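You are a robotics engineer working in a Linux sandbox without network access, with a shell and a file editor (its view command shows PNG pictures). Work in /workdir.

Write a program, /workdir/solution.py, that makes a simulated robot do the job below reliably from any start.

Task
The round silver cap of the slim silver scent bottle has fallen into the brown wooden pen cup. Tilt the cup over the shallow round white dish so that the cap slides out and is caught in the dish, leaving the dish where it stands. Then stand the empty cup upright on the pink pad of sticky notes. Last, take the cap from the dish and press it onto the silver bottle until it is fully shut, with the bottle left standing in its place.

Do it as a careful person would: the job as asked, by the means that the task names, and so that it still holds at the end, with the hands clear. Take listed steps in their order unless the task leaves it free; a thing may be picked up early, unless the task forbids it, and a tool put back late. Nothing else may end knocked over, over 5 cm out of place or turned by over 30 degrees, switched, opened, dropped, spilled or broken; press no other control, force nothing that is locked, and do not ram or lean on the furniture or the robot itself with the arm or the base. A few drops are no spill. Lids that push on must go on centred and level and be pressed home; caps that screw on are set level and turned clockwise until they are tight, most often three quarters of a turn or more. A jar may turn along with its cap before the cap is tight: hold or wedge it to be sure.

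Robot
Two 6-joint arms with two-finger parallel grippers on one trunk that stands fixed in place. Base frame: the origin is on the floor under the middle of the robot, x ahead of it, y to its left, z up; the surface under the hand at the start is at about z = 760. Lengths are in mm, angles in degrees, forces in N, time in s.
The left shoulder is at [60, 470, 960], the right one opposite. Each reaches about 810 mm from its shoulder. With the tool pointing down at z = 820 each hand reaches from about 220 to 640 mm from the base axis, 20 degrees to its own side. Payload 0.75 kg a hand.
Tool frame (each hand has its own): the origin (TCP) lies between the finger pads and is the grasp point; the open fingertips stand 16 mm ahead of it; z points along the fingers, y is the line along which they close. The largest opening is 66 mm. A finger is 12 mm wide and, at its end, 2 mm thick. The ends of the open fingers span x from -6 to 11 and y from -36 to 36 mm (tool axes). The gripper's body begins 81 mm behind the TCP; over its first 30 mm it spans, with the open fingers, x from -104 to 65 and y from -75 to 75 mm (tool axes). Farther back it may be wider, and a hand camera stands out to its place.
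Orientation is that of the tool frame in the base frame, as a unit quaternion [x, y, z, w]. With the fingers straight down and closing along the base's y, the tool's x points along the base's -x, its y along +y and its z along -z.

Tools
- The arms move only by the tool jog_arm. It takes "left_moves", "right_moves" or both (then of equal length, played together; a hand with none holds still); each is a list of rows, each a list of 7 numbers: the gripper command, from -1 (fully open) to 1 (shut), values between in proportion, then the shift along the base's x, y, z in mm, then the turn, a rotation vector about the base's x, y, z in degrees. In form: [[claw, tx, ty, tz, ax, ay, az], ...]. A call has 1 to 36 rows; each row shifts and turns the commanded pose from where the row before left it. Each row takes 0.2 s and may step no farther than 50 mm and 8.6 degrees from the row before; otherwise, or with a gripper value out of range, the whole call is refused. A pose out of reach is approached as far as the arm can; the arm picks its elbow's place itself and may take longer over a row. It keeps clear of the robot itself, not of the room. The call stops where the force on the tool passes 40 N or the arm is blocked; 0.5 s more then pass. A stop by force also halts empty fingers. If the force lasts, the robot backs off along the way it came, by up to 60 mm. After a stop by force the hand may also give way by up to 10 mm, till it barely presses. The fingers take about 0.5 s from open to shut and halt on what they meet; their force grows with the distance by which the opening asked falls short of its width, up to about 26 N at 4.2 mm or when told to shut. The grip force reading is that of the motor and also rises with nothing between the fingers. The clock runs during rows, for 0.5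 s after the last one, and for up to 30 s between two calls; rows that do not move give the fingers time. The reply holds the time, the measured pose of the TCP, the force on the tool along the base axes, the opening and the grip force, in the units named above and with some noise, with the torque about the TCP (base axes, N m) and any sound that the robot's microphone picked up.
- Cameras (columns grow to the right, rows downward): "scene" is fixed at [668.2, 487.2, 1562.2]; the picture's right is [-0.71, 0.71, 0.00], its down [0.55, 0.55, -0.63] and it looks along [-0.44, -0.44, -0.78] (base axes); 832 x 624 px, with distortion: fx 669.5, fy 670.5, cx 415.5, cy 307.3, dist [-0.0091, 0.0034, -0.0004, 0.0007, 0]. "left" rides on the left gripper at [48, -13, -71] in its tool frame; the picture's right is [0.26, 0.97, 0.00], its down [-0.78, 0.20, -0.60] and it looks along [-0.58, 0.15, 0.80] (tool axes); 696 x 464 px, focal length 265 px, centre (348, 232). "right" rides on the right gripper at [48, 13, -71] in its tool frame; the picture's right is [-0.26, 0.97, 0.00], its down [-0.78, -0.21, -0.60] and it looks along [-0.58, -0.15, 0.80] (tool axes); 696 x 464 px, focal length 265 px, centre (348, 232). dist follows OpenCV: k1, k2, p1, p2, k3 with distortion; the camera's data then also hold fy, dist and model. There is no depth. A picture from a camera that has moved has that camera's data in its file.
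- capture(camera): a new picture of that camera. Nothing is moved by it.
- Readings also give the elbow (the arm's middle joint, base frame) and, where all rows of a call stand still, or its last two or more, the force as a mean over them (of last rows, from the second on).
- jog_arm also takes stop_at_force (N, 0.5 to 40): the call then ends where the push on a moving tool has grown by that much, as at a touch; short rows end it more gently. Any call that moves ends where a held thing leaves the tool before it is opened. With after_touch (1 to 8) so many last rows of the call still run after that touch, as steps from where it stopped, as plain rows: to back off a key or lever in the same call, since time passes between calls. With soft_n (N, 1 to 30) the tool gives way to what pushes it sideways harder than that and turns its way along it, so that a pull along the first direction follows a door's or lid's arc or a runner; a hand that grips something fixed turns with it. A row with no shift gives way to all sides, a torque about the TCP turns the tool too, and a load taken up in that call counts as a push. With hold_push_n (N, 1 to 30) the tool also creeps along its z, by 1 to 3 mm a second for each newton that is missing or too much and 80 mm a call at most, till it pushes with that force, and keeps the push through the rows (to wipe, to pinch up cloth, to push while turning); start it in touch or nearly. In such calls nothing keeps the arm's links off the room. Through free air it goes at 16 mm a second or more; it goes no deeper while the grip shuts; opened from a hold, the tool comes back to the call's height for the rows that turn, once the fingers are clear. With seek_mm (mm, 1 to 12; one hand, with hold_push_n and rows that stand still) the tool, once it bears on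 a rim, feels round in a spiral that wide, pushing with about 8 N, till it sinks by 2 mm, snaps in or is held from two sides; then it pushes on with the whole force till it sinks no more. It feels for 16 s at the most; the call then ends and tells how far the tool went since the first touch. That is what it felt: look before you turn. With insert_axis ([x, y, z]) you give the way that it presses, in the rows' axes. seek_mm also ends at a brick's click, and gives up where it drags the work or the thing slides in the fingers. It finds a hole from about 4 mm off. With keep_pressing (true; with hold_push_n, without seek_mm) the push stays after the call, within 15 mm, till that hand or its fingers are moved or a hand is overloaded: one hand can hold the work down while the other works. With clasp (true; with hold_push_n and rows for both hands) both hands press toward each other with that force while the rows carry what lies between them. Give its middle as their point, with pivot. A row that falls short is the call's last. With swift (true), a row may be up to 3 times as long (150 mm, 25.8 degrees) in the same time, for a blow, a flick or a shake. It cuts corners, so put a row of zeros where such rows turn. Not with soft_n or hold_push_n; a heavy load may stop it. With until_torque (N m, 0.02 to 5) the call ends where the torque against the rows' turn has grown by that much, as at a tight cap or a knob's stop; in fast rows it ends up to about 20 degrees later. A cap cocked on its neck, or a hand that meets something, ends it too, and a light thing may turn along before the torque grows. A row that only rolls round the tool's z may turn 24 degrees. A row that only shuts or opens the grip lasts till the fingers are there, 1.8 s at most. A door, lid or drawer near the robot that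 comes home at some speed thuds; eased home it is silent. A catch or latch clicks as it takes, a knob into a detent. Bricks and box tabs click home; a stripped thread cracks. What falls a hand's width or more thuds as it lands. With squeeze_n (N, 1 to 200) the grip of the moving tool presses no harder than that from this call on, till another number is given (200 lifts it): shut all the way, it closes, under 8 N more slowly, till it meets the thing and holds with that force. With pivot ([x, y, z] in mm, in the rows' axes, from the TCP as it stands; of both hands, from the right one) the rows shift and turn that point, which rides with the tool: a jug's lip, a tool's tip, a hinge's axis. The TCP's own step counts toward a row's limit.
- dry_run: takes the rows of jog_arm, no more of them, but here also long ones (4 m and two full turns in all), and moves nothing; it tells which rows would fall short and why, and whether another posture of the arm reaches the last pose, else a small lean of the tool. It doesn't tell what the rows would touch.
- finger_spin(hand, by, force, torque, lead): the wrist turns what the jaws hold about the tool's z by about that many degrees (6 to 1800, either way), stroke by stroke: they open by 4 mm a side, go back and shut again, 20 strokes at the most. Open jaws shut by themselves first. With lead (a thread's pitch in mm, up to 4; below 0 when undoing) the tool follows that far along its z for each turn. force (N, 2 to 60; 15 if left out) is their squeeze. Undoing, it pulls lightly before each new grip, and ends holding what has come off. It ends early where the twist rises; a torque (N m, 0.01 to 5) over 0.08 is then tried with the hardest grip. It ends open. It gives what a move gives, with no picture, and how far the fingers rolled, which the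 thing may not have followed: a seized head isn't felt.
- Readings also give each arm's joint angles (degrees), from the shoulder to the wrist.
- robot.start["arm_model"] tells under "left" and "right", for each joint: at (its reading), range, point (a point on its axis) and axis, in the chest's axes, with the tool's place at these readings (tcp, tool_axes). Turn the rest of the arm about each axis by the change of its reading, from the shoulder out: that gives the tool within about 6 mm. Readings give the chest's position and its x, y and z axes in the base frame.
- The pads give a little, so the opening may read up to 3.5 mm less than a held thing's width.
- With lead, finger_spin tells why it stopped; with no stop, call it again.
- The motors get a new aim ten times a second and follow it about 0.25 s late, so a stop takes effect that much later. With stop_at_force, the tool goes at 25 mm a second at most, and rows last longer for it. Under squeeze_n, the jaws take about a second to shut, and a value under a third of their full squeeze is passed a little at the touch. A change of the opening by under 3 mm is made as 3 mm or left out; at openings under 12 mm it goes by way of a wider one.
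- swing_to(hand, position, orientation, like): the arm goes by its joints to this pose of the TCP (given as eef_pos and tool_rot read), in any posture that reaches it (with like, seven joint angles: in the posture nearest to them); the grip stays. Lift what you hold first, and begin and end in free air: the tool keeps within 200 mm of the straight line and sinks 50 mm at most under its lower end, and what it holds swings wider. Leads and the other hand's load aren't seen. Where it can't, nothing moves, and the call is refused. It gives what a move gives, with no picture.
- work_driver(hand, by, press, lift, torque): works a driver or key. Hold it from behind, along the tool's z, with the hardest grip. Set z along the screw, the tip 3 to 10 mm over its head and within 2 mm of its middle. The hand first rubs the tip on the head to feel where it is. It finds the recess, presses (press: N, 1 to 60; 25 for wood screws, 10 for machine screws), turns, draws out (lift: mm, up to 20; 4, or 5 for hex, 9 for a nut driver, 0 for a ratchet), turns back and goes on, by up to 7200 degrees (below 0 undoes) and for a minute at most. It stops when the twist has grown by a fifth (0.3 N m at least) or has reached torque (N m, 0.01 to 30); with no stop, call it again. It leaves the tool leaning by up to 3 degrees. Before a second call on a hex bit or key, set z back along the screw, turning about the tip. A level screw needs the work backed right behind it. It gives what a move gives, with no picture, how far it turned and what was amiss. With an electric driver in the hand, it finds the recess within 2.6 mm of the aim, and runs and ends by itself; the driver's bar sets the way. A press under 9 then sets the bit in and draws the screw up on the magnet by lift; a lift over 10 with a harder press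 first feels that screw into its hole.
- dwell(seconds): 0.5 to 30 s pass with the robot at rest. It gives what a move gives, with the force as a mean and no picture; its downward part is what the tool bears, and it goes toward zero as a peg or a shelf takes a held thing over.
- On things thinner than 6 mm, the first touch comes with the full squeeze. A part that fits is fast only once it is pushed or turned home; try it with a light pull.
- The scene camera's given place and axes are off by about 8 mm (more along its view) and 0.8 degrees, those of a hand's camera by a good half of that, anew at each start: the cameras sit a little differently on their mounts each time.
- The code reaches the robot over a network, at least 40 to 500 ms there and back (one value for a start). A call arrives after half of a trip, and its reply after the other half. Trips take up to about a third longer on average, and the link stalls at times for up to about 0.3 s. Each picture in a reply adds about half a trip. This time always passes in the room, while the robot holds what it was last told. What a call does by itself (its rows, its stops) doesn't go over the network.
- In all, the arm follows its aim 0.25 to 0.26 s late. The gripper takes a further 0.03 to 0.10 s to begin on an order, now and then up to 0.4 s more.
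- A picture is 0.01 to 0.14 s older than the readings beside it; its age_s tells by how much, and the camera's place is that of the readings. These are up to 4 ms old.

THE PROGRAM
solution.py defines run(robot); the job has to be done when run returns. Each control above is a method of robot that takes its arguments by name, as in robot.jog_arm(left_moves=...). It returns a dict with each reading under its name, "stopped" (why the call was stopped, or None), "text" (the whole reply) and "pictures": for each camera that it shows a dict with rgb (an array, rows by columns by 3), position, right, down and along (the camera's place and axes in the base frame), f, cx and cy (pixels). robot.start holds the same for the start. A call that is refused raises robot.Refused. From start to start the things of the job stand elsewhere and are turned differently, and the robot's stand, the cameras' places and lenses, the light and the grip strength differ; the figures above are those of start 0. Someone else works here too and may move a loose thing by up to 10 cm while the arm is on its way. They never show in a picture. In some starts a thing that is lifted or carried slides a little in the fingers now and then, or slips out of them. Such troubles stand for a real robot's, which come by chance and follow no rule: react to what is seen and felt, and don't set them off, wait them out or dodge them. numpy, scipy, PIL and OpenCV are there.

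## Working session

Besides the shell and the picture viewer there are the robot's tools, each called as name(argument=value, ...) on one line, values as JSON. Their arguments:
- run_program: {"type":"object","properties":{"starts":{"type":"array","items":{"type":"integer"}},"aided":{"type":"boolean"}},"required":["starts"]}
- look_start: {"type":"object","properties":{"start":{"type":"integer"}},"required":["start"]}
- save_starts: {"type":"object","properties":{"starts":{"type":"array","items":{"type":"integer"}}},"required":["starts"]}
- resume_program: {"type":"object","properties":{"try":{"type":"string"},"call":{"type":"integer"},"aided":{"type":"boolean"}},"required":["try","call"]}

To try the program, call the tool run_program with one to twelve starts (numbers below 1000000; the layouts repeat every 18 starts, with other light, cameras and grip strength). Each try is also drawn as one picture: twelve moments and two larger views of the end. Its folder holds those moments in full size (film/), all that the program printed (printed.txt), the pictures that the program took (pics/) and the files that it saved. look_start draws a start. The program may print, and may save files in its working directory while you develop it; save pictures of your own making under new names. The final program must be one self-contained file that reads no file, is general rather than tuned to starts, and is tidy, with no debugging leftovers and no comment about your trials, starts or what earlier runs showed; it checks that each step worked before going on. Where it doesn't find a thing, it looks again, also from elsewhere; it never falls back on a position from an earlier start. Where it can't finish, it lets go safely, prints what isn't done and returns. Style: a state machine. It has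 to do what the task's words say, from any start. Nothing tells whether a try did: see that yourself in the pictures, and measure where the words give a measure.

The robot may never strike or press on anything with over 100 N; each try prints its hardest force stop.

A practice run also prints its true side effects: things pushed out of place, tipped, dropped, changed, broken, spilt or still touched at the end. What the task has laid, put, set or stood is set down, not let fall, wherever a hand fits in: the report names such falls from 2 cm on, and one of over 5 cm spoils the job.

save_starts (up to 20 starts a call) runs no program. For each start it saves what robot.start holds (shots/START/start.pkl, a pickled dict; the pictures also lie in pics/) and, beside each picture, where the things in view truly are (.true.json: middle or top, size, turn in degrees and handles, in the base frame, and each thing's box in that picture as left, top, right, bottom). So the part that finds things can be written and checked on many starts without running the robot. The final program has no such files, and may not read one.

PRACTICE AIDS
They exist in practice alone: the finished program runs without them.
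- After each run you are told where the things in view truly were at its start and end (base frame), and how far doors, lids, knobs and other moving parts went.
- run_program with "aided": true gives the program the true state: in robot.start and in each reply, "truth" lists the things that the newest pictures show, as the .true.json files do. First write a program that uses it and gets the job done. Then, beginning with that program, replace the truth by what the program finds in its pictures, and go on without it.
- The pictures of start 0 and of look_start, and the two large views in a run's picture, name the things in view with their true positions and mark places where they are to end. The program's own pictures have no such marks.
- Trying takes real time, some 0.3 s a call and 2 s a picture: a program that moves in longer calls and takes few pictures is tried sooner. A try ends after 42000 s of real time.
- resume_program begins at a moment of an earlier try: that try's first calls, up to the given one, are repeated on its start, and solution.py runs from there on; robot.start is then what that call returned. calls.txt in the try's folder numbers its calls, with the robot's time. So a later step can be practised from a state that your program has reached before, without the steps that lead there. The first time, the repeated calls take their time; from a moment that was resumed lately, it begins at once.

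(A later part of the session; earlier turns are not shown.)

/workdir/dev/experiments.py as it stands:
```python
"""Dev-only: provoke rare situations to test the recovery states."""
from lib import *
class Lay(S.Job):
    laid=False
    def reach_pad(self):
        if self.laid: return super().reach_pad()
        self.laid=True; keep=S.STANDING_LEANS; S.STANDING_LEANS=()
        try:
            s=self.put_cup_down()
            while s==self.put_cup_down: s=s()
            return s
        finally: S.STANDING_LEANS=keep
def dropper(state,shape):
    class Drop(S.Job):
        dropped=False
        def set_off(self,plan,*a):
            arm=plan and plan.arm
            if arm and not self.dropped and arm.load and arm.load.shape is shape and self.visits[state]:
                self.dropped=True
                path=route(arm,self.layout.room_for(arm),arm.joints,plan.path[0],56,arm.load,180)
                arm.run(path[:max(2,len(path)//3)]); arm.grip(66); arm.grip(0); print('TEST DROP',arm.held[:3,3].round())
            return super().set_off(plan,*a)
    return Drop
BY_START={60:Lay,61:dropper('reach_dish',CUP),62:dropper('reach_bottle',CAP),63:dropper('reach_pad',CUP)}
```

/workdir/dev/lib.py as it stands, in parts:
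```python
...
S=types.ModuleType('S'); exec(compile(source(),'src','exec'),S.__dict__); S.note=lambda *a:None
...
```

```bash
cd /workdir/dev; python3 sm.py 50 | cut -c1-1800; grep -n "take_cap" ../runs/050_start310/dbg.txt; awk '/-- take_cap/{f=1} f' ../runs/050_start310/dbg.txt | head -90 | cut -c1-230
```

```text
050_start301: [l e123. s8 p35] TAKE_CUP@10 (cup1.03 load1.25) [l e122. s4 p-10] (load1.28) POUR@26 <thud@34> (load1.26) g0.90 [l e132. s11 p34] (load1.23) STAND_CUP@44 (load1.12 pad0.92 stood1.24) FIND_CAP@56 [l e96. s42 p85] (dish0.91 cap0.65) [l e77. s1 p78] TAKE_CAP@62 (cap0.37 load0.70) [l e90. s29 p12] (load0.66 bottle0.74) POST_WATCHER@80 [r e119. s21 p40] (post0.62) (load0.62 bottle0.64 cross0.54) HOOK_CAP@88 SLID1/6@112 (load0.57 bottle0.77 cross0.49) hk-5.6 [ 0. -4. 112.] t18 b2 (load0.69 bottle0.65 cross0.61) [r e80. s46 p62] PRESS_CAP@128 <snap@146> (capped0.74)

050_start304: find-bottle0.28 [l e73. s76 p80] find-bottle0.53 [l e114. s80 p80] find-bottle0.29 [l e133. s107 p80] find-bottle0.34 [l e132. s8 p35] TAKE_CUP@14 (cup0.99 load1.32) [l e111. s4 p-11] (load1.40) POUR@31 <thud@38> SLID6/5@42 (load1.33) g0.91 [l e144. s11 p31] SLID5/2@48 (load1.34) STAND_CUP@49 (load1.28 pad0.38 stood1.26) FIND_CAP@62 [l e81. s42 p85] (dish0.84 cap0.57) !!Setback in reach_cap: the bottle has not been found. RECOVER@66 find-bottle0.28 [l e73. s76 p80] FIND_CAP@72 [l e84. s42 p85] (dish0.92 cap0.65) [r e81. s2 p63] TAKE_CAP@78 (cap0.56 load0.76) [r e128. s45 p25] SLID3/5@100 (load0.80 bottle0.79) [r e126. s44 p30] (load0.80 bottle0.82) POST_WATCHER@102 [l e87. s15 p40] (post0.57) (load0.78 bottle0.76 cross0.42) HOOK_CAP@110 (load0.75 bottle0.72 cross0.31) hk3. [ 6. 10. 115.] t25 b0 (load0.74 bottle0.74 cross0.44) HOOK_CAP@134 (load0.67 bottle0.77) hk1.2 [ 8. 15.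 113.] t29 b0 SLID4/13@160 (load0.59 bottle0.66) HOOK_CAP@161 SLID4/6@173 (load0.54 bottle0.61 cross0.31) hk-5.5 [ 3. 5. 111.] t22 b1 (load0.72 bottle0.62 cross0.41) [r e83. s45 p86] PRESS_CAP@198 <snap@215> (capped0.79)

050_start310: [l e111. s8 p35] TAKE_CUP@10 (cup1.09 load1.10) [l e80. s4 p-10] (load1.08) POUR@33 <thud@42> (load1.08) g0.83 [l e139. s11 p35] (load1.14) STAND_CUP@52 (load1.04 pad1.17 stood1.24) FIND_CAP@66 [r e90. s42 p85] (dish0.84 cap0.62) [r e102. s0 p66] TAKE_CAP@73 SLID9/1@85 (cap0.45 load0.56) [r e115. s56 p24] <pped@86> !!Setback in reach_bottle: the right arm was stopped (stopped in row 22  RECOVER@86 FIND_CAP@88 [r e89. s42 p85] (dish0.86) [r e110. s25 p58] (dish0.93) [r e81. s43 p85] (dish0.88) SEARCH_TABLE@98 g0.17 !!Setback in search_table: the cap is nowhere to be seen. RECOVER@100 FIND_CAP@101 [l e86. s20 p45] (dish0.81) [l e84. s28 p58] (dish0.90) [l e76. s28 p58] (dish0.88) SEARCH_TABLE@111 g0.18 !!Setback in search_table: the cap is nowhere to be seen. RECOVER@113 FIND_CAP@114 [l e76. s28 p58] (dish0.83) [l e82. s20 p45] (dish0.94) [l e69. s25 p58] (dish0.78) SEARCH_TABLE@123 g0.21 !!Setback in search_table: the cap is nowhere to be seen. RECOVER@127 FIND_CAP@128 [r e117. s28 p58] (dish0.90) [r e117. s28 p58] (dish0.92) [r e87. s42 p85] (dish0.80) SEARCH_TABLE@134 g0.22 !!Setback in search_table: the cap is nowhere to be seen. RECOVER@136 FIND_CAP@137 [l e89. s20 p45] (dish0.95) [l e90. s19 p45] (dish0.80) [l e89. s19 p45] (dish0.99) SEARCH_TABLE@143 g0.18 !!Setback in search_table: the cap is nowhere to be seen. RECOVER@145 FIND_CAP@146 [r e84. s43 p85] (dish1.04) [r e132. s19 p45] (dish0.92) [r e120. s20 p45] (dish0.94) SEARCH_TABLE@154 g0.19 !!Setback in search_table: the cap is nowhere to be seen. RECOVER@158 FIND_CAP@159 [l e89.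 s34 p45] (dish0.86) [l e84. s18 p45] (dish0.93) [l e61. s31 p72] (dish0.86) SEARCH_TABLE@170 g0.20 !!Setback in search_table: the cap is nowhere to be seen. RECOVER@172 FIND_CAP@173 [r e126. s15 p45] (dish0.76) [r e126. s

57:-- take_cap 73 152.3
-- take_cap 73 152.3
74 cap <0.45/1.00 [393.2 -55.6 786.8] h-120 t91> 1.16 | cap [383.0, -71.0, 780.0] t90
74 other <0.44/1.00 [393.3 -55.6 787. ] h-120 t92> 1.14 | 
76 cap <0.54/1.00 [395.6 -57.2 786.3] h-121 t92> 1.35 | cap [383.0, -71.0, 780.0] t90
79 cap <0.56/1.00 [395.9 -57.4 786.4] h-121 t91> 1.31 | cap [383.0, -71.0, 780.0] t90
81 cap <0.66/1.00 [396.6 -57.8 786.3] h-121 t91> 1.42 | cap [383.0, -71.0, 780.0] t90
85 load <0.56/0.74 [396.9 -54.7 813. ] h-122 t92> [-4.4  0.1  8.8] [-0.3  0.9  0.4] 23.10 | cap [385.0, -69.0, 809.0] t89
-- reach_bottle 85 163.3
85 plan right [ 20.  24. 115. -61. -38.  38.] spare 56 pitch 24 heading=57 | 
   [call 86 jog_arm stopped in row 22 (right hand): the held thing left the tool; the commanded pose is now the measured one ['heard: thud'] ]
Setback in reach_bottle: the right arm was stopped (stopped in row 22 (right hand): the held thing left the tool; the commanded pose is now the measured one).
-- recover 86 170.2
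-- survey 87 175.2
88 moved [] | cup [362.0, 177.0, 822.0] t0 dish [384.0, -84.0, 772.0] t0 pad [361.0, 178.0, 765.0] t0 bottle [524.0, -176.0, 819.0] t0 cap [385.0, -69.0, 809.0] t89
-- find_cap 88 175.2
88 plan right [51. 30. 89.  0. 57.  0.] spare 42 pitch 85  | 
90 dish <0.86/0.59 [379.7 -81.9 763.4] h-32 t4> | dish [384.0, -84.0, 772.0] t0
90 cap 0.21 False False | cap [385.0, -69.0, 809.0] t89
90 plan right [  41.   22.  110. -138.  -27.  -19.] spare 25 pitch 58  | 
94 dish <0.93/0.71 [386.2 -84.3 764.2] h-62 t3> | dish [384.0, -84.0, 772.0] t0
94 cap 0.20 False False | cap [385.0, -69.0, 809.0] t89
94 plan right [ 50.  34.  81.   2.  60. 104.] spare 43 pitch 85  | 
98 dish <0.88/0.75 [378.3 -81.4 761. ] h-25 t3> | dish [384.0, -84.0, 772.0] t0
98 cap 0.19 False False | cap [385.0, -69.0, 809.0] t89
-- search_table 98 203.5
100 glitter 0.17 | cap [385.0, -69.0, 809.0] t89 dish [384.0, -84.0, 772.0] t0
100 stray [ 653.5 -143.9  773. ] 0.50 | 
Setback in search_table: the cap is nowhere to be seen.
-- recover 100 211.4
-- survey 100 211.4
101 moved [] | cup [362.0, 177.0, 822.0] t0 dish [384.0, -84.0, 772.0] t0 pad [361.0, 178.0, 765.0] t0 bottle [524.0, -176.0, 819.0] t0 cap [385.0, -69.0, 809.0] t89
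-- find_cap 101 211.4
101 plan left [  49.   40.   86. -121.  -28.  -33.] spare 20 pitch 45  | 
105 dish <0.81/0.95 [377.4 -87.1 761.2] h58 t1> | dish [384.0, -84.0, 772.0] t0
105 cap 0.18 False False | cap [385.0, -69.0, 809.0] t89
105 plan left [60. 38. 84. -0. 26. -0.] spare 28 pitch 58  | 
109 dish <0.90/0.76 [383.  -89.6 765.8] h91 t1> | dish [384.0, -84.0, 772.0] t0
109 cap 0.18 False False | cap [385.0, -69.0, 809.0] t89
109 plan left [ 67.  42.  76. -28.  37.  51.] spare 28 pitch 58  | 
111 dish <0.88/0.86 [383.6 -89.9 765.7] h92 t1> | dish [384.0, -84.0, 772.0] t0
111 cap 0.30 False False | cap [385.0, -69.0, 809.0] t89
-- search_table 111 236.0
113 glitter 0.18 | cap [385.0, -69.0, 809.0] t89 dish [384.0, -84.0, 772.0] t0
113 stray [ 658.8 -152.4  773. ] 0.50 | 
Setback in search_table: the cap is nowhere to be seen.
-- recover 113 244.5
-- survey 113 244.5
114 moved [] | cup [362.0, 177.0, 822.0] t0 dish [384.0, -84.0, 772.0] t0 pad [361.0, 178.0, 765.0] t0 bottle [524.0, -176.0, 819.0] t0 cap [385.0, -69.0, 809.0] t89
-- find_cap 114 244.5
114 plan left [ 53.  42.  76.  28.  37. -51.] spare 28 pitch 58  | 
116 dish <0.83/0.77 [382.3 -91.3 763.4] h94 t1> | dish [384.0, -84.0, 772.0] t0
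116 cap 0.16 False False | cap [385.0, -69.0, 809.0] t89
116 plan left [ 70.  42.  82. 123. -29.  30.] spare 20 pitch 45  | 
120 dish <0.94/0.90 [377.8 -86.6 765.5] h154 t4> | dish [384.0, -84.0, 772.0] t0
120 cap 0.31 False False | cap [385.0, -69.0, 809.0] t89
120 plan left [  53.   44.   69. -155.  -42.    2.] spare 25 pitch 58  | 
123 dish <0.78/0.94 [379.5 -86.6 761.4] h65 t1> | dish [384.0, -84.0, 772.0] t0
123 cap 0.22 False False | cap [385.0, -69.0, 809.0] t89
-- search_table 123 275.7
127 glitter 0.21 | cap [385.0, -69.0, 809.0] t89 dish [383.0, -86.0, 772.0] t0
127 stray [ 655.5 -149.9  773. ] 0.51 | 
Setback in search_table: the cap is nowhere to be seen.
-- recover 127 288.6
-- survey 127 288.6
128 moved [] | cup [362.0, 177.0, 822.0] t0 dish [383.0, -86.0, 772.0] t0 pad [361.0, 178.0, 765.0] t0 bottle [524.0, -176.0, 819.0] t0 cap [385.0, -69.0, 809.0] t89
-- find_cap 128 288.6
128 plan right [ 61.  20. 117. -50.  24.  78.] spare 28 pitch 58  | 
130 dish <0.90/0.57 [383.7 -89.9 760.2] h-24 t3> | dish [383.0, -86.0, 772.0] t0
130 cap 0.33 False False | cap [385.0, -69.0, 809.0] t89
130 plan right [ 39.  20. 117.  50.  24. -78.] spare 28 pitch 58  | 
132 dish <0.92/0.73 [388.  -84.4 765.4] h-70 t4> | dish [383.0, -86.0, 772.0] t0
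132 cap 0.16 False False | cap [385.0, -69.0, 809.0] t89
132 plan right [ 48.  31.  87.   3.  58. -28.] spare 42 pitch 85  | 
134 dish <0.80/0.67 [380.1 -83.5 763.1] h-51 t4> | dish [383.0, -86.0, 772.0] t0
134 cap 0.15 False False | cap [385.0, -69.0, 809.0] t89
-- search_table 134 309.1
136 glitter 0.22 | cap [385.0, -69.0, 809.0] t89 dish [383.0, -86.0, 772.0] t0
136 stray [ 655.3 -146.   773. ] 0.50 | 
Setback in search_table: the cap is nowhere to be seen.
-- recover 136 316.8
-- survey 136 316.8
137 moved [] | cup [362.0, 177.0, 822.0] t0 dish [383.0, -86.0, 772.0] t0 pad [361.0, 178.0, 765.0] t0 bottle [524.0, -176.0, 819.0] t0 cap [385.0, -69.0, 809.0] t89
-- find_cap 137 316.8
137 plan left [52. 38. 89. 62. 26. 46.] spare 20 pitch 45  | 
139 dish <0.95/0.90 [381.3 -89.2 761.8] h108 t1> | dish [383.0, -86.0, 772.0] t0
139 cap 0.31 False False | cap [385.0, -69.0, 809.0] t89
139 plan left [ 50.  40.  90.  66.  27. -91.] spare 19 pitch 45  | 
141 dish <0.80/0.80 [381.4 -92.1 763.1] h99 t0> | dish [383.0, -86.0, 772.0] t0
141 cap 0.20 False False | cap [385.0, -69.0, 809.0] t89
141 plan left [ 71.  40.  89. -66.  27.  90.] spare 19 pitch 45  | 
```

View /workdir/runs/050_start310/film.png

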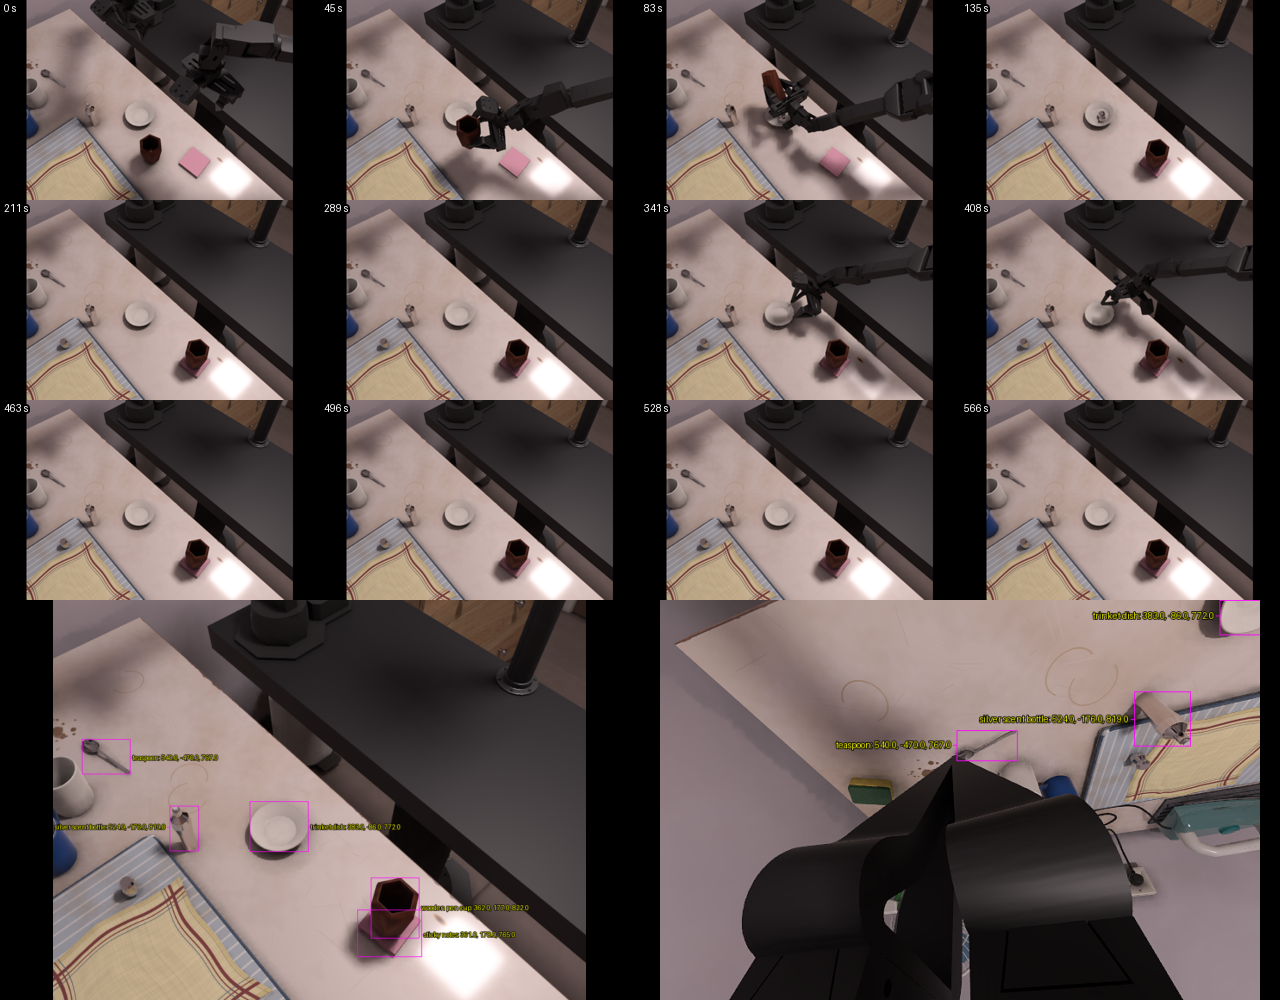

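```bash
cd /workdir; python3 -c "
import cv2,numpy as np
im=cv2.imread('runs/049_start304/film.png')
a=cv2.resize(im[715:835,180:300],None,fx=6,fy=6,interpolation=cv2.INTER_CUBIC); b=cv2.resize(im[605:725,1110:1230],None,fx=6,fy=6,interpolation=cv2.INTER_CUBIC)
c=cv2.resize(im[255:315,400:460],None,fx=12,fy=12,interpolation=cv2.INTER_CUBIC); d=cv2.resize(im[50:110,80:140],None,fx=12,fy=12,interpolation=cv2.INTER_CUBIC)
cv2.imwrite('tmp/m.png',np.vstack([np.hstack([a,b]),np.hstack([c,d])]))"
```

```text
(no output)
```

View /workdir/tmp/m.png

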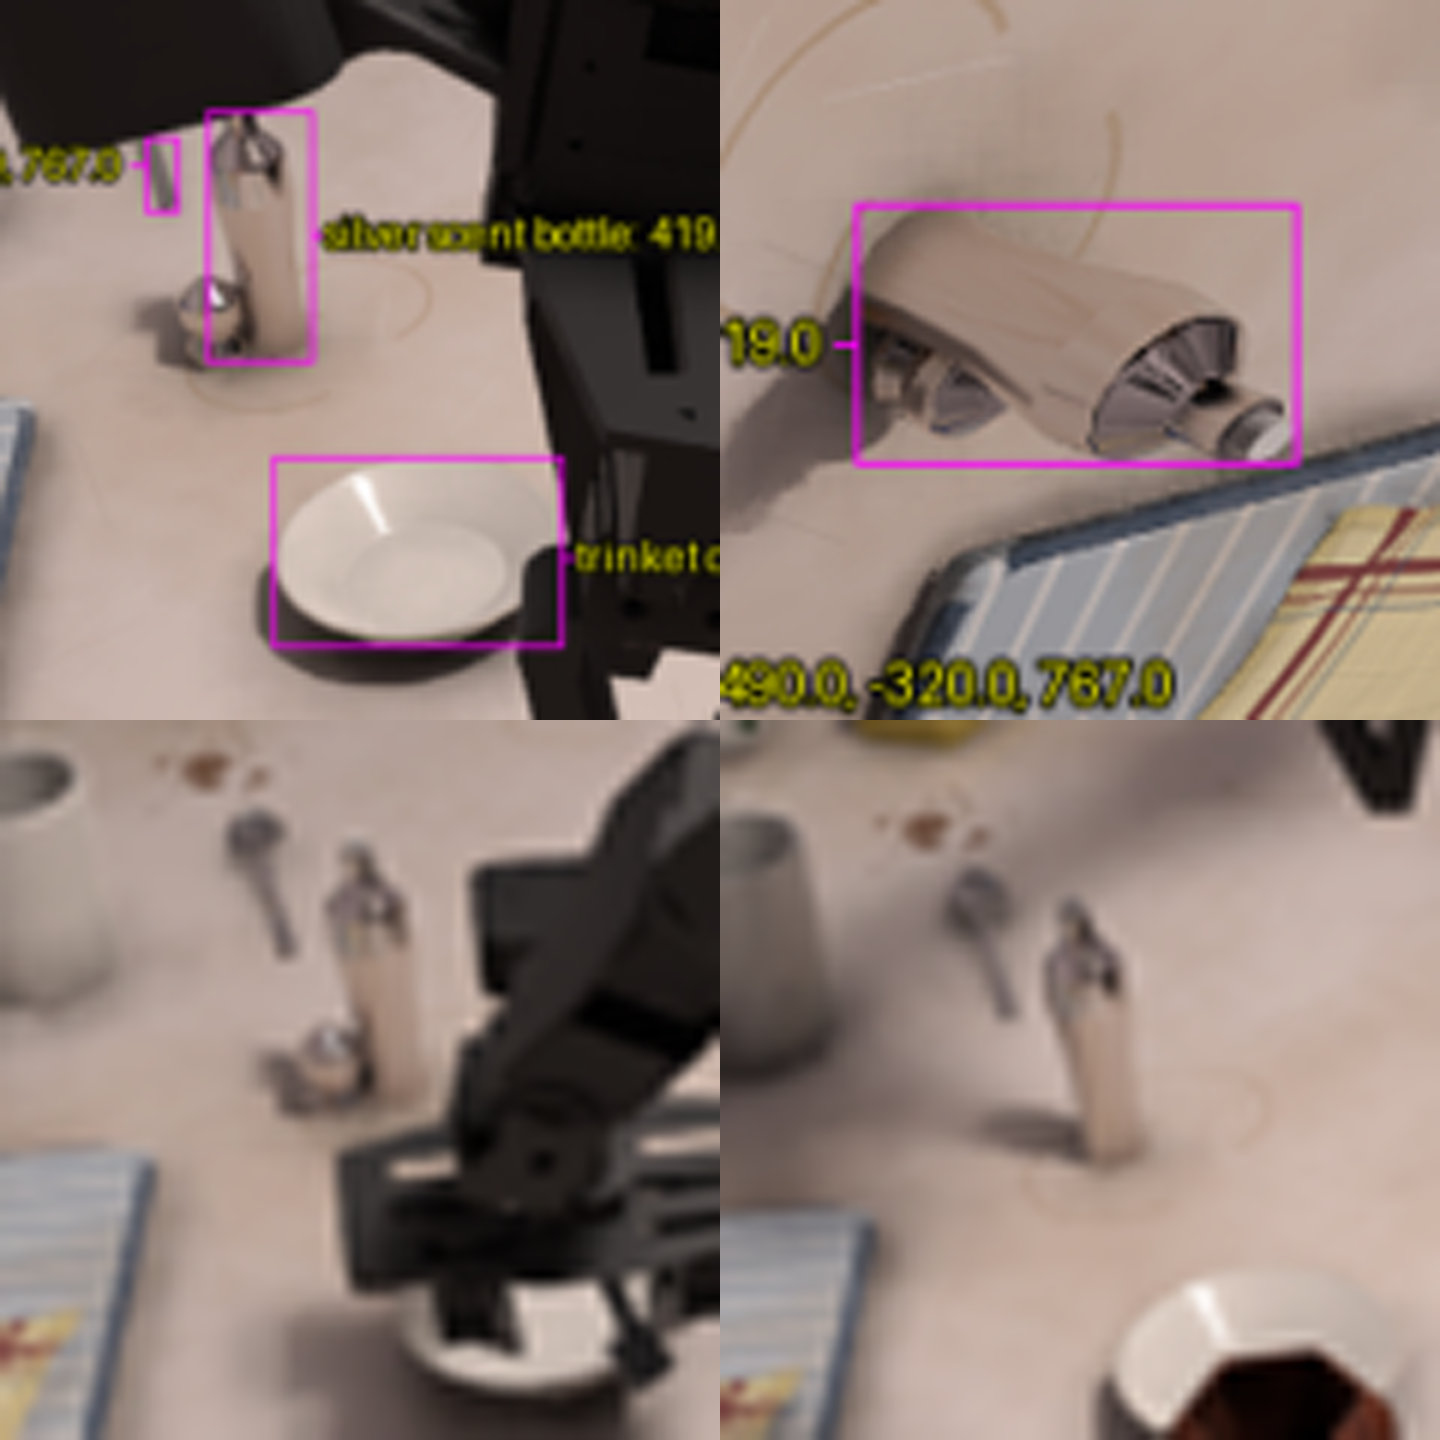

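```bash
cd /workdir; cat >> dev/experiments.py <<'E'
class LeftOnly(S.Job):
    def __init__(self,robot):
        super().__init__(robot); keep=S.cap_holds
        S.cap_holds=lambda arm,room,bottle: keep(arm,room,bottle) if arm.name=='left' else {}
BY_START={304:LeftOnly}
E
awk '/-- reach_bottle/{f=1} f' runs/050_start304/dbg.txt | head -60 | cut -c1-250; head -20 runs/050_start304/dbg.txt | cut -c1-200
```

```text
-- reach_bottle 95 220.4
95 plan right [ 28.  17. 128. -59. -41.  33.] spare 45 pitch 25 heading=66 | 
   [REFUSED swing_to it found no way there; nothing moved [ 35.   12.3   0.  102.3 -89.7 -10.   15.4] ]
   [REFUSED swing_to it found no way there; nothing moved [ 32.9  10.9   0.  104.4 -94.7 -14.3  27.7] ]
   [REFUSED swing_to it found no way there; nothing moved [ 30.9   9.5   0.  106.4 -99.8 -18.7  40. ] ]
100 load <0.80/0.72 [ 434.4 -208.   905.6] h64 t12> [ 0.4 -0.   3.2] [-0.3 -5.1  0.5] 23.40 | cap [443.0, -206.0, 929.0] t14
100 bottle <0.79/0.82 [ 410.7 -139.4  753.1] h73 t3> [ 21.7 -75.3  35.9] | [ 23. -71. 150.] t14 b0
-- reach_bottle 100 233.8
100 plan right [ 29.  15. 126. -67. -34.  42.] spare 44 pitch 30 heading=66 | 
102 load <0.80/0.72 [ 433.7 -204.5  907.6] h65 t17> [-1.   0.1 -0.4] [ 0.1 -0.6 -0.1] 23.40 | cap [441.0, -200.0, 930.0] t19
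102 bottle <0.82/0.84 [ 411.4 -144.4  752.9] h76 t6> [ 19.2 -72.4  38.6] | [ 21. -65. 151.] t19 b0
-- post_watcher 102 245.0
102 plan left [ 70.  33.  87. -57.  23.  72.] spare 15 pitch 40  | 
105 post <0.57/1.00 [ 422.9 -127.7  758.4] h47 t4> | 
-- bring_cap_over 105 264.4
109 load <0.78/0.72 [ 425.6 -148.7  896.6] h69 t22> [-0.1  0.3 -0.1] [-0.2 -0.5  0.4] 23.40 | cap [432.0, -142.0, 918.0] t24
109 bottle <0.76/0.76 [ 415.6 -143.5  756.1] h79 t5> [  8.3 -14.3  24.1] | [ 12.  -7. 139.] t24 b0
110 cross <0.42/0.81 [ 442.  -134.1  895.5] h63 t24> <0.53/1.00 [ 420.8 -126.7  758.5] h38 t5> -3.49 [ 10.  -11.2  24.1] | [ 12.  -7. 139.] t24 b0
-- hook_cap 110 277.6
119 load <0.75/0.72 [ 416.1 -131.3  885.1] h70 t21> [-0.1 -0.   0. ] [ 0.2 -0.1 -0.3] 23.40 | cap [423.0, -124.0, 906.0] t24
119 bottle <0.75/0.77 [ 415.3 -145.1  755.4] h74 t6> [-2.8  1.1 13.7] | [  3.  11. 127.] t24 b0
120 cross <0.31/0.80 [ 427.2 -118.9  884.4] h60 t22> <0.50/1.00 [ 423.4 -127.8  758.1] h44 t4> -1.94 [-1.5  2.6 13.7] | [  3.  11. 127.] t24 b0
123 load <0.86/0.72 [ 416.1 -133.1  876.9] h69 t23> [ 0.2 -0.3  0.1] [-0.   0.2  0. ] 23.40 | cap [423.0, -126.0, 897.0] t25
123 bottle <0.72/0.67 [ 416.1 -144.5  755. ] h73 t6> [-3.7 -1.3  5.9] | [  3.   9. 118.] t25 b0
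124 cross <0.38/0.82 [ 430.3 -119.8  874.7] h62 t22> <0.50/0.83 [ 424.3 -128.1  757.7] h46 t4> -5.04 [-1.   1.7  5.9] | [  3.   9. 118.] t25 b0
131 load <0.85/0.72 [ 418.9 -132.7  874. ] h70 t23> [-0.3  0.2 -0.1] [ 0.   0.1 -0. ] 23.40 | cap [426.0, -125.0, 894.0] t25
    0.5,-0.4,19.7(0) 0.7,0.3,18.3(0) 0.6,0.6,15.6(0) 0.5,0.6,14.4(0) -6.6,1.1,13.7(0) -5.9,0.8,8.2(0) -2.2,1.1,5.9(0) -1.3,1.1,3.8(0) -0.9,1.3,3.4(1) -0.4,1.4,3.3(1) -0.1,0.7,2.5(2) 0.4,0.2,2.0(3)
131 hooked [1.8 2.1 3. ] [0. 0. 0.] | [  6.  10. 115.] t25 b0
-- lift_cap_off 131 294.4
133 load <0.74/0.72 [ 424.2 -123.5  895.6] h70 t22> [-0.2 -0.1  0.2] [ 0.1 -0.6 -0.1] 23.40 | cap [430.0, -117.0, 916.0] t24
133 bottle <0.74/0.48 [ 413.3 -149.3  757.3] h70 t8> [ 5.6 11.2 22.5] | [ 10.  18. 137.] t24 b0
134 cross <0.44/0.82 [ 439.8 -109.3  893.8] h67 t23> <0.51/1.00 [ 423.4 -127.8  758.2] h47 t4> -4.52 [ 8.3 14.1 22.5] | [ 10.  18. 138.] t24 b0
-- hook_cap 134 296.4
140 load <0.83/0.72 [ 418.6 -128.4  885.2] h65 t25> [0.  0.  0.4] [-0.3 -0.3  0.4] 23.40 | cap [425.0, -121.0, 905.0] t27
140 bottle <0.77/0.76 [ 415.1 -145.7  754.8] h66 t7> [-2.3  4.2 14.5] | [  5.  14. 126.] t27 b0
147 load <0.84/0.72 [ 421.6 -129.   877.3] h67 t24> [-0.   0.  -0.3] [ 0.1  0.2 -0.2] 23.20 | cap [428.0, -121.0, 897.0] t27
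147 bottle <0.83/0.73 [ 415.2 -146.   754.9] h70 t7> [1.4 3.1 6.6] | [  8.  14. 118.] t27 b0
158 load <0.67/0.72 [ 420.6 -128.9  871.9] h68 t27> [ 0.8  0.1 -0.9] [ 0.1  3.4 -0.3] 23.20 | cap [428.0, -121.0, 892.0] t29
    -4.4,1.4,11.1(0) -2.5,-0.2,11.6(0) -1.9,-0.4,9.1(0) -1.3,-0.9,6.6(0) -0.9,-1.7,6.9(1) -0.4,-1.9,6.5(1) 0.3,-1.4,5.7(1) 0.4,-0.6,3.5(1) 0.6,0.0,2.2(1) 1.0,0.3,1.9(2) 1.0,0.5,1.7(3) 1.8,0.7,1.2(4)
158 hooked [0.4 3.2 1.2] [0.5 1.2 0. ] | [  8.  15. 113.] t29 b0
-- lift_cap_off 158 316.2
160 load <0.59/0.74 [ 420.9 -129.1  890.5] h67 t40> [ 1.6 -0.2 -4.5] [ 0.  12.6  0.3] 23.20 | cap [429.0, -117.0, 908.0] t39
160 bottle <0.66/0.62 [ 413.8 -147.3  757.1] h66 t7> [ 1.3  5.2 17.4] | [  9.  18. 129.] t39 b0
-- hook_cap 161 319.0
168 load <0.57/0.73 [ 421.3 -128.8  884.7] h67 t23> [ 0.  -0.   0.7] [ 0.1 -1.  -0.3] 23.20 | cap [431.0, -124.0, 906.0] t23
168 bottle <0.61/0.58 [ 415.5 -140.4  755.8] h82 t5> [ 4.3  0.8 12.7] | [ 11.  11. 127.] t23 b0
169 cross <0.31/0.82 [ 437.2 -117.5  884.4] h65 t23> <0.51/1.00 [ 423.7 -127.8  758.3] h46 t4> -4.25 [ 6.7  4.1 12.7] | [ 11.  11. 127.] t23 b0
173 load <0.54/0.73 [ 418.1 -126.5  876. ] h75 t17> [-2.2 -0.9  4.3] [ 0.6 -6.3 -1.6] 23.20 | cap [425.0, -126.0, 898.0] t22
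173 bottle <0.61/0.65 [ 410.9 -143.   757.5] h73 t6> [3.7 4.7 2.3] | [  5.   9. 119.] t22 b0
174 cross <0.31/0.78 [ 433.2 -117.9  875.4] h63 t16> <0.55/0.86 [ 423.6 -127.7  758.2] h44 t4> 1.00 [3.1 3.9 2.3] | [  5.   9. 119.] t22 b0
185 load <0.60/0.73 [ 416.3 -131.6  868.2] h76 t16> [-0.1  0.4 -0. ] [-0.1 -0.   0.2] 23.20 | cap [424.0, -131.0, 890.0] t22
    2.1,-4.6,10.5(0) 2.2,-2.5,8.2(0) 1.0,-0.6,2.3(0) 0.9,-0.5,2.3(1) 0.5,0.3,0.9(1) -0.2,0.3,-0.7(1) -0.5,0.6,-1.4(2) -0.8,0.6,-1.8(3) -1.6,-0.6,-2.3(3) -0.4,-0.5,-3.9(3) -0.2,-0.3,-4.3(4) -0.8,-0.5,-5.3(4)
185 hooked [ 1.2 -1.3 -5.5] [-0.5 -1.2  0. ] | [  3.   5. 111.] t22 b1
-- level_cap 185 341.9
186 level [ 0.2 -2.  -6. ] | [  3.   4. 111.] t19 b2
187 level [ 1.4 -0.9 -7. ] | [  4.   3. 110.] t17 b2
188 level [ 0.5 -0.6 -7.9] | [  4.   3. 109.] t14 b2
189 level [ 1.2 -1.2 -7.9] | [  3.   1. 109.] t12 b2
190 load <0.72/0.74 [ 415.4 -133.6  865.9] h68 t9> [ 0.9 -0.  -2. ] [-0.1  2.6  0.5] 23.20 | cap [425.0, -136.0, 888.0] t12
190 bottle <0.62/0.53 [ 410.6 -136.2  758.1] h42 t4> [-1.5 -3.  -8.7] | [  3.   1. 109.] t12 b2
-- begin 0 0.0
1 mount 1.15 [-5.6 -4.   8.2] | 
3 mount 1.37 [ 1.3  6.5 -2. ] | 
-- survey 4 8.6
5 moved [] | cup [341.0, 176.0, 812.0] t0 dish [355.0, 47.0, 772.0] t0 pad [302.0, 380.0, 765.0] t0 bottle [420.0, -135.0, 819.0] t0 cap [341.0, 176.0, 787.0] t0
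5 find cup <1.21/0.78 [337.9 178.4 768.4] h-67 t1> <1.19/0.78 [338.  179.4 769.5] h-69 t1> | 
5 find dish <0.73/0.80 [352.3  38.5 760.6] h57 t1> <0.44/1.00 [ 737.7 -303.6  760. ] h-82 t1> | 
5 find pad <1.17/1.00 [299.6 379.6 762.7] h93 t1> | 
5 find bottle <0.28/1.00 [503.8 208.1 759.2] h38 t1> <0.27/1.00 [505.2 174.9 760.1] h-73 t0> | 
5 plan left [53. 26. 73. -0. 71. -0.] spare 76 pitch 80  | 
7 find bottle <0.53/0.69 [ 427.2 -160.   760.9] h58 t4> <0.27/1.00 [ 675.6 -225.7  761.1] h-73 t1> | 
7 plan left [ 39.  -4. 114.  -0.  59.   0.] spare 80 pitch 80  | 
9 find bottle <0.29/0.76 [ 673.8 -298.1  763.2] h38 t3> <0.23/1.00 [527.5 371.6 772.1] h-173 t4> | 
9 plan left [ 15. -23. 133.  -0.  60.  -0.] spare 107 pitch 80  | 
11 find bottle <0.34/1.00 [535.4 379.9 767.8] h60 t1> <0.28/1.00 [516.1 418.9 759.9] h96 t1> | 
-- reach_cup 11 25.1
11 plan left [  25.   27.  132.  104.   47. -155.] spare 8 pitch 35  | 
14 moved [] | cup [341.0, 176.0, 812.0] t0 dish [355.0, 47.0, 772.0] t0 pad [302.0, 380.0, 765.0] t0 bottle [420.0, -135.0, 819.0] t0 cap [341.0, 176.0, 787.0] t0
-- take_cup 14 33.5
15 cup <1.28/1.00 [362.7 184.2 766.3] h70 t2> [24.8  5.8  6.3] [-2.2  0.9  4.6] | cup [341.0, 176.0, 812.0] t0
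```

run_program(starts=[304], aided=true)

```text
start 304: the program ran to its end; ended at 508 s after 245 calls; force stops 0; side effects: none; picture: runs/051_start304/film.png
truly, at the start (base frame, mm): wooden pen cup middle [341.0, 176.0, 812.0], turned -26.0 degrees; trinket dish middle [355.0, 47.0, 772.0], turned -10.0 degrees; sticky notes middle [302.0, 380.0, 765.0], turned 169.0 degrees; silver scent bottle middle [420.0, -135.0, 819.0], turned 121.0 degrees; silver bottle cap middle [341.0, 176.0, 787.0], turned -26.0 degrees; mug middle [595.0, -280.0, 807.0], turned -80.0 degrees; mug middle [665.0, -180.0, 807.0], turned -125.0 degrees; teaspoon middle [490.0, -320.0, 767.0], turned -78.0 degrees
truly, at the end (base frame, mm): wooden pen cup middle [304.0, 372.0, 822.0], turned -25.0 degrees; trinket dish middle [354.0, 47.0, 772.0], turned -10.0 degrees; sticky notes middle [302.0, 380.0, 765.0], turned 169.0 degrees; silver scent bottle middle [419.0, -136.0, 819.0], turned 122.0 degrees; mobile phone middle [525.0, 475.0, 765.0], turned 76.0 degrees; lid middle [670.0, -460.0, 970.0], turned -90.0 degrees; teaspoon middle [490.0, -320.0, 767.0], turned -78.0 degrees; spray bottle trigger middle [664.0, -574.0, 985.0], turned to -0.0 degrees (shut 0.0, open 20.0); silver bottle cap middle [419.0, -136.0, 886.0], turned 31.0 degrees; sponge middle [540.0, -610.0, 776.0]
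truly, parts that move: spray bottle trigger turns from 0 (shut) to 20 (open) degrees: -0 at the start, -0 to -0 on the way, -0 at the end; dial turns from 0 (shut) to 355 (open) degrees: 0 at the start, 0 to 0 on the way, 0 at the end; desk fan vanes turns from 0 (shut) to 180 (open) degrees: 0 at the start, 0 to 0 on the way, 0 at the end; kettle lid turns from 0 (shut) to 82 (open) degrees: -0 at the start, -0 to -0 on the way, -0 at the end; kettle switch turns from 0 (shut) to 14 (open) degrees: 0 at the start, 0 to 0 on the way, 0 at the end
+++
```

```bash
cd /workdir; cd dev; python3 sm.py 51; awk '/-- reach_bottle/{f=1} f' ../runs/051_start304/dbg.txt | head -60 | cut -c1-250; cat t51.py t57.py
```

```text
051_start304: find-bottle0.28 [l e73. s76 p80] [l e132. s8 p35] TAKE_CUP@12 (cup1.00 load1.37) [l e110. s4 p-10] (load1.34) POUR@32 (load1.29) g0.00 [l e110. s4 p-9] SLID17/95@54 (load0.92) [l e108. s4 p-17] (load1.23) POUR@58 (load1.26) g0.00 [l e110. s4 p-9] SLID4/4@80 (load1.30) POUR@81 SLID4/14@92 (load1.13) g0.92 [l e144. s4 p31] (load1.19) STAND_CUP@99 (load1.19 pad0.10 stood1.21) FIND_CAP@115 [l e81. s42 p85] (dish0.83 cap0.61) [l e71. s3 p87] TAKE_CAP@121 (cap0.53 load0.79) [l e71. s18 p1] (load0.76 bottle0.65) POST_WATCHER@142 [r e120. s20 p40] (post0.61) (load0.77 bottle0.89 cross0.55) HOOK_CAP@153 (load0.74 bottle0.58 cross0.66) hk0.5 [ 2. -4. 119.] t16 b0 (load0.77 bottle0.96 cross0.70) HOOK_CAP@181 (load0.64 bottle0.65 cross0.65) hk-6.8 [ 3. -3. 112.] t18 b2 (load0.69 bottle0.58 cross0.58) [r e83. s49 p86] PRESS_CAP@227 <snap@237> (capped0.84)

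-- reach_bottle 138 349.2
138 plan left [ 69.  56.  71.  48. -48. -37.] spare 18 pitch 1 heading=-36 | 
142 load <0.76/0.73 [376.5 -59.4 876.5] h-37 t20> [-0.5 -0.2 -1.1] [-0.   2.3  0.6] 23.20 | cap [371.0, -79.0, 895.0] t20
142 bottle <0.65/0.72 [ 431.3 -124.3  762. ] h78 t5> [-56.6  55.8  -1.9] | [-49.  56. 116.] t20 b0
-- post_watcher 142 357.2
142 plan right [  17.   15.  120. -111.  -51.   60.] spare 20 pitch 40  | 
147 post <0.61/1.00 [ 413.8 -115.4  753.3] h-106 t7> | 
-- bring_cap_over 147 374.6
152 load <0.77/0.73 [422.1 -81.  903.9] h-21 t16> [0.5 0.  0.1] [0.  0.4 0.4] 23.20 | cap [416.0, -100.0, 923.0] t15
152 bottle <0.89/0.20 [ 426.2 -127.8  763.9] h51 t4> [-9.7 39.7 23.5] | [ -4.  35. 144.] t15 b0
153 cross <0.55/0.78 [401.2 -94.3 895.5] h-49 t17> <0.55/1.00 [ 411.9 -117.3  753. ] h-98 t7> -2.49 [-8.  37.9 23.5] | [ -4.  35. 144.] t15 b0
-- hook_cap 153 386.1
160 load <0.84/0.73 [ 435.4 -119.6  891.9] h-19 t18> [0.3 0.  0.2] [-0.  -0.  -0.5] 23.20 | cap [431.0, -137.0, 911.0] t17
160 bottle <0.92/0.28 [ 423.6 -129.6  762.4] h49 t4> [ 5.9  3.1 13. ] | [ 11.  -2. 132.] t17 b0
161 cross <0.68/0.70 [ 415.8 -132.7  885. ] h-45 t18> <0.59/1.00 [ 411.5 -122.4  753.5] h-101 t5> -1.50 [ 7.2  2.2 13. ] | [ 11.  -2. 132.] t17 b0
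165 load <0.74/0.70 [ 431.6 -122.2  886.7] h-20 t19> [-0.5  0.1 -0.1] [-0.   0.8 -0.3] 23.20 | cap [426.0, -140.0, 906.0] t17
165 bottle <0.58/0.41 [ 421.8 -128.9  762.5] h42 t5> [ 2.  -0.4  7.9] | [  6.  -5. 127.] t17 b0
166 cross <0.66/0.70 [ 411.8 -135.9  879.8] h-47 t18> <0.60/0.97 [ 410.9 -124.9  753.7] h-100 t4> -1.22 [ 3.  -1.   7.9] | [  6.  -5. 127.] t17 b0
177 load <0.77/0.69 [ 427.6 -121.   879.3] h-19 t18> [-0.  -0.2 -0.3] [-0.  -0.  -0.1] 23.20 | cap [422.0, -139.0, 898.0] t16
    0.4,2.9,9.0(0) -0.2,0.9,8.6(0) -0.1,-0.6,7.9(0) 0.3,-0.4,6.5(0) 0.4,-0.4,6.8(1) 0.3,-0.3,6.4(1) -0.1,0.3,4.2(1) -0.6,0.1,2.7(1) -0.8,0.1,2.5(2) -0.5,-0.3,0.6(1) -0.7,-0.5,0.6(3) -0.8,-0.5,0.5(4)
177 hooked [-0.9  0.1  0.5] [0. 0. 0.] | [  2.  -4. 119.] t16 b0
-- lift_cap_off 177 414.9
180 load <0.77/0.70 [ 435.2 -123.4  899.9] h-20 t18> [-0.2 -0.2 -0. ] [ 0.  -0.2  0.3] 23.20 | cap [430.0, -141.0, 919.0] t16
180 bottle <0.96/0.24 [ 420.5 -129.7  763.3] h42 t5> [ 6.6 -0.8 20.3] | [ 10.  -6. 140.] t16 b0
181 cross <0.70/0.72 [ 416.1 -135.8  892.8] h-49 t18> <0.61/1.00 [ 409.9 -127.8  754.2] h-97 t4> -1.55 [ 8.  -1.6 20.3] | [ 10.  -6. 140.] t16 b0
-- hook_cap 181 417.9
191 load <0.79/0.74 [ 434.1 -122.7  891. ] h-25 t18> [0.5 0.6 0.4] [ 0.1 -0.8  1.4] 23.20 | cap [429.0, -140.0, 910.0] t17
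191 bottle <0.86/0.29 [ 422.1 -128.5  762.3] h43 t5> [ 5.1 -0.6 12.3] | [  9.  -5. 131.] t17 b0
192 cross <0.68/0.72 [ 414.2 -136.3  884.4] h-45 t18> <0.61/1.00 [ 409.3 -130.5  754.6] h-95 t3> -0.74 [ 5.7 -1.  12.3] | [  9.  -5. 131.] t17 b0
197 load <0.74/0.73 [ 433.3 -123.3  885.2] h-21 t19> [-0.7 -0.3  0.8] [-0.  -0.  -0.4] 23.20 | cap [428.0, -140.0, 904.0] t18
197 bottle <0.65/0.35 [ 421.  -128.8  762.7] h42 t5> [ 4.5 -1.5  6.2] | [  8.  -5. 125.] t18 b0
198 cross <0.65/0.71 [ 413.1 -136.5  878.1] h-40 t18> <0.62/0.94 [ 409.1 -131.3  754.5] h-93 t3> 0.23 [ 4.3 -1.4  6.2] | [  8.  -5. 125.] t18 b0
210 load <0.64/0.70 [ 425.8 -120.7  872.3] h-18 t20> [ 0.5 -0.  -1. ] [-0.1  1.3 -1. ] 23.20 | cap [421.0, -138.0, 891.0] t18
    -0.3,0.3,8.1(0) 0.4,0.0,6.2(0) 0.3,-0.7,6.3(1) 0.4,-0.5,5.8(1) -0.3,-0.8,4.0(1) -0.0,-0.8,3.0(1) 0.4,-0.7,1.5(1) 0.3,-0.3,0.3(1) 0.2,-0.2,-0.8(1) -0.3,-0.1,-2.3(1) -0.3,-0.1,-2.7(2) -0.5,0.3,-4.7(2)
210 hooked [-3.2  1.1 -6.8] [ 1.1 -0.8  0. ] | [  3.  -3. 112.] t18 b2
-- level_cap 210 440.4
211 level [-3.   2.7 -9.5] | [  1.  -2. 110.] t14 b2
212 level [ -2.5   1.9 -10.2] | [  0.  -2. 110.] t9 b2
213 level [ -3.9   0.2 -10.4] | [ -2.  -2. 109.] t5 b4
215 level [ -4.    0.7 -11.5] | [ -4.  -2. 108.] t1 b4
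216 load <0.69/0.69 [ 424.7 -121.3  867.9] h43 t5> [-0.3 -0.3 -0.1] [ 0.  -0.1  0.3] 23.20 | cap [411.0, -139.0, 888.0] t0
216 bottle <0.58/0.43 [ 420.4 -125.8  762.7] h36 t5> [ -3.2  -1.  -11.2] | [ -4.  -2. 108.] t0 b4
217 cross <0.58/0.67 [ 400.4 -138.4  861.6] h-59 t1> <0.50/0.66 [ 404.5 -130.6  755.6] h-103 t3> 0.12 [ -3.3  -1.  -11.2] | [ -4.  -2. 108.] t0 b4
-- reach_top 222 465.8
222 plan right [43. 28. 83.  0. 65.  0.] spare 49 pitch 86  | 
-- press_cap 227 482.0
228 capped <0.84/0.96 [ 428.1 -144.6  759.1] h131 t3> | [  0.   0. 108.] t0 b0
230 capped <0.87/0.98 [ 426.7 -143.7  759.5] h128 t3> | [  0.   0. 108.] t0 b0
232 capped <0.87/0.93 [ 426.6 -142.9  759.1] h130 t2> | [  0.   0. 108.] t0 b0
234 push [-0.5 -0.5  2.8] [3.0, 3.4, 6.2] | [  0.   0. 108.] t0 b0
235 push [ 0.2 -0.1  0.8] [1.5, 1.6, 6.4] | [  0.   0. 108.] t0 b0
236 push [ 0.5  0.4 -0.3] [8.8, 7.7, 12.1] | [  0.   1. 108.] t0 b0
   [call 237 jog_arm None ['heard: snap'] ]
237 push [ 0.9  0.8 -1.3] [9.9, 9.8, 14.1] | [  0.   0. 107.] t1 b0
238 lift [ 0.4  0.4 -1.3] [8.1, 7.3, 7.5] | [  0.   0. 107.] t0 b0
239 lift [-0.4 -0.8 -1.5] [5.2, 5.3, 5.7] | [  0.   0. 107.] t0 b0
240 lift [-2.8 -2.9 -1.3] [-5.0, -4.3, -0.9] | [ -1.  -1. 107.] t2 b2
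241 lift [-2.  -2.4  2.8] [-12.0, -11.2, -6.0] | [ -1.   0. 107.] t1 b1
242 lift [ 0.  -0.4 10.3] [-13.3, -11.9, -4.0] | [  0.   0. 107.] t0 b0
-- finish 243 501.8
from t31 import *
import h
ims=[]
for a in sys.argv[1:]:
  run,calls=a.split(':'); calls=eval('['+calls+']'); lg=logged(run)
  for l,m in views(run):
    if l['call'] in calls:
        v=hand_view(l,m); items=[]
        for k,fit,p,hd,t in lg.get(l['call'],[]):
            sh=dict(load=CAP if l['read'][l['cam']+'_gripper_width']<40 else CUP,bottle=BOTTLE,capped=CAPPED,cap=CAP).get(k)
            if sh: items.append((sh,pose(p,aim(hd,t-90))))
        ims.append(draw(v,items,None,.86,600,400,f"{run} {l['call']}",gamma=.7))
sheet(ims,3)
from t31 import *
ims=[]
for a in sys.argv[1:]:
  run,calls=a.split(':'); calls=eval('['+calls+']'); lg=logged(run)
  for l,m in views(run):
    if l['call'] in calls:
        v=hand_view(l,m); c=[x for x in l['truth'] or [] if x['name']==NAMES['cup']]
        v.free[:]=1
        ims.append(draw(v,[],None,.65,452,302,f"{run} {l['call']} t{c and c[0]['tilt']} w{l['read'][l['cam']+'_gripper_width']}",gamma=.6))
sheet(ims,3)
```

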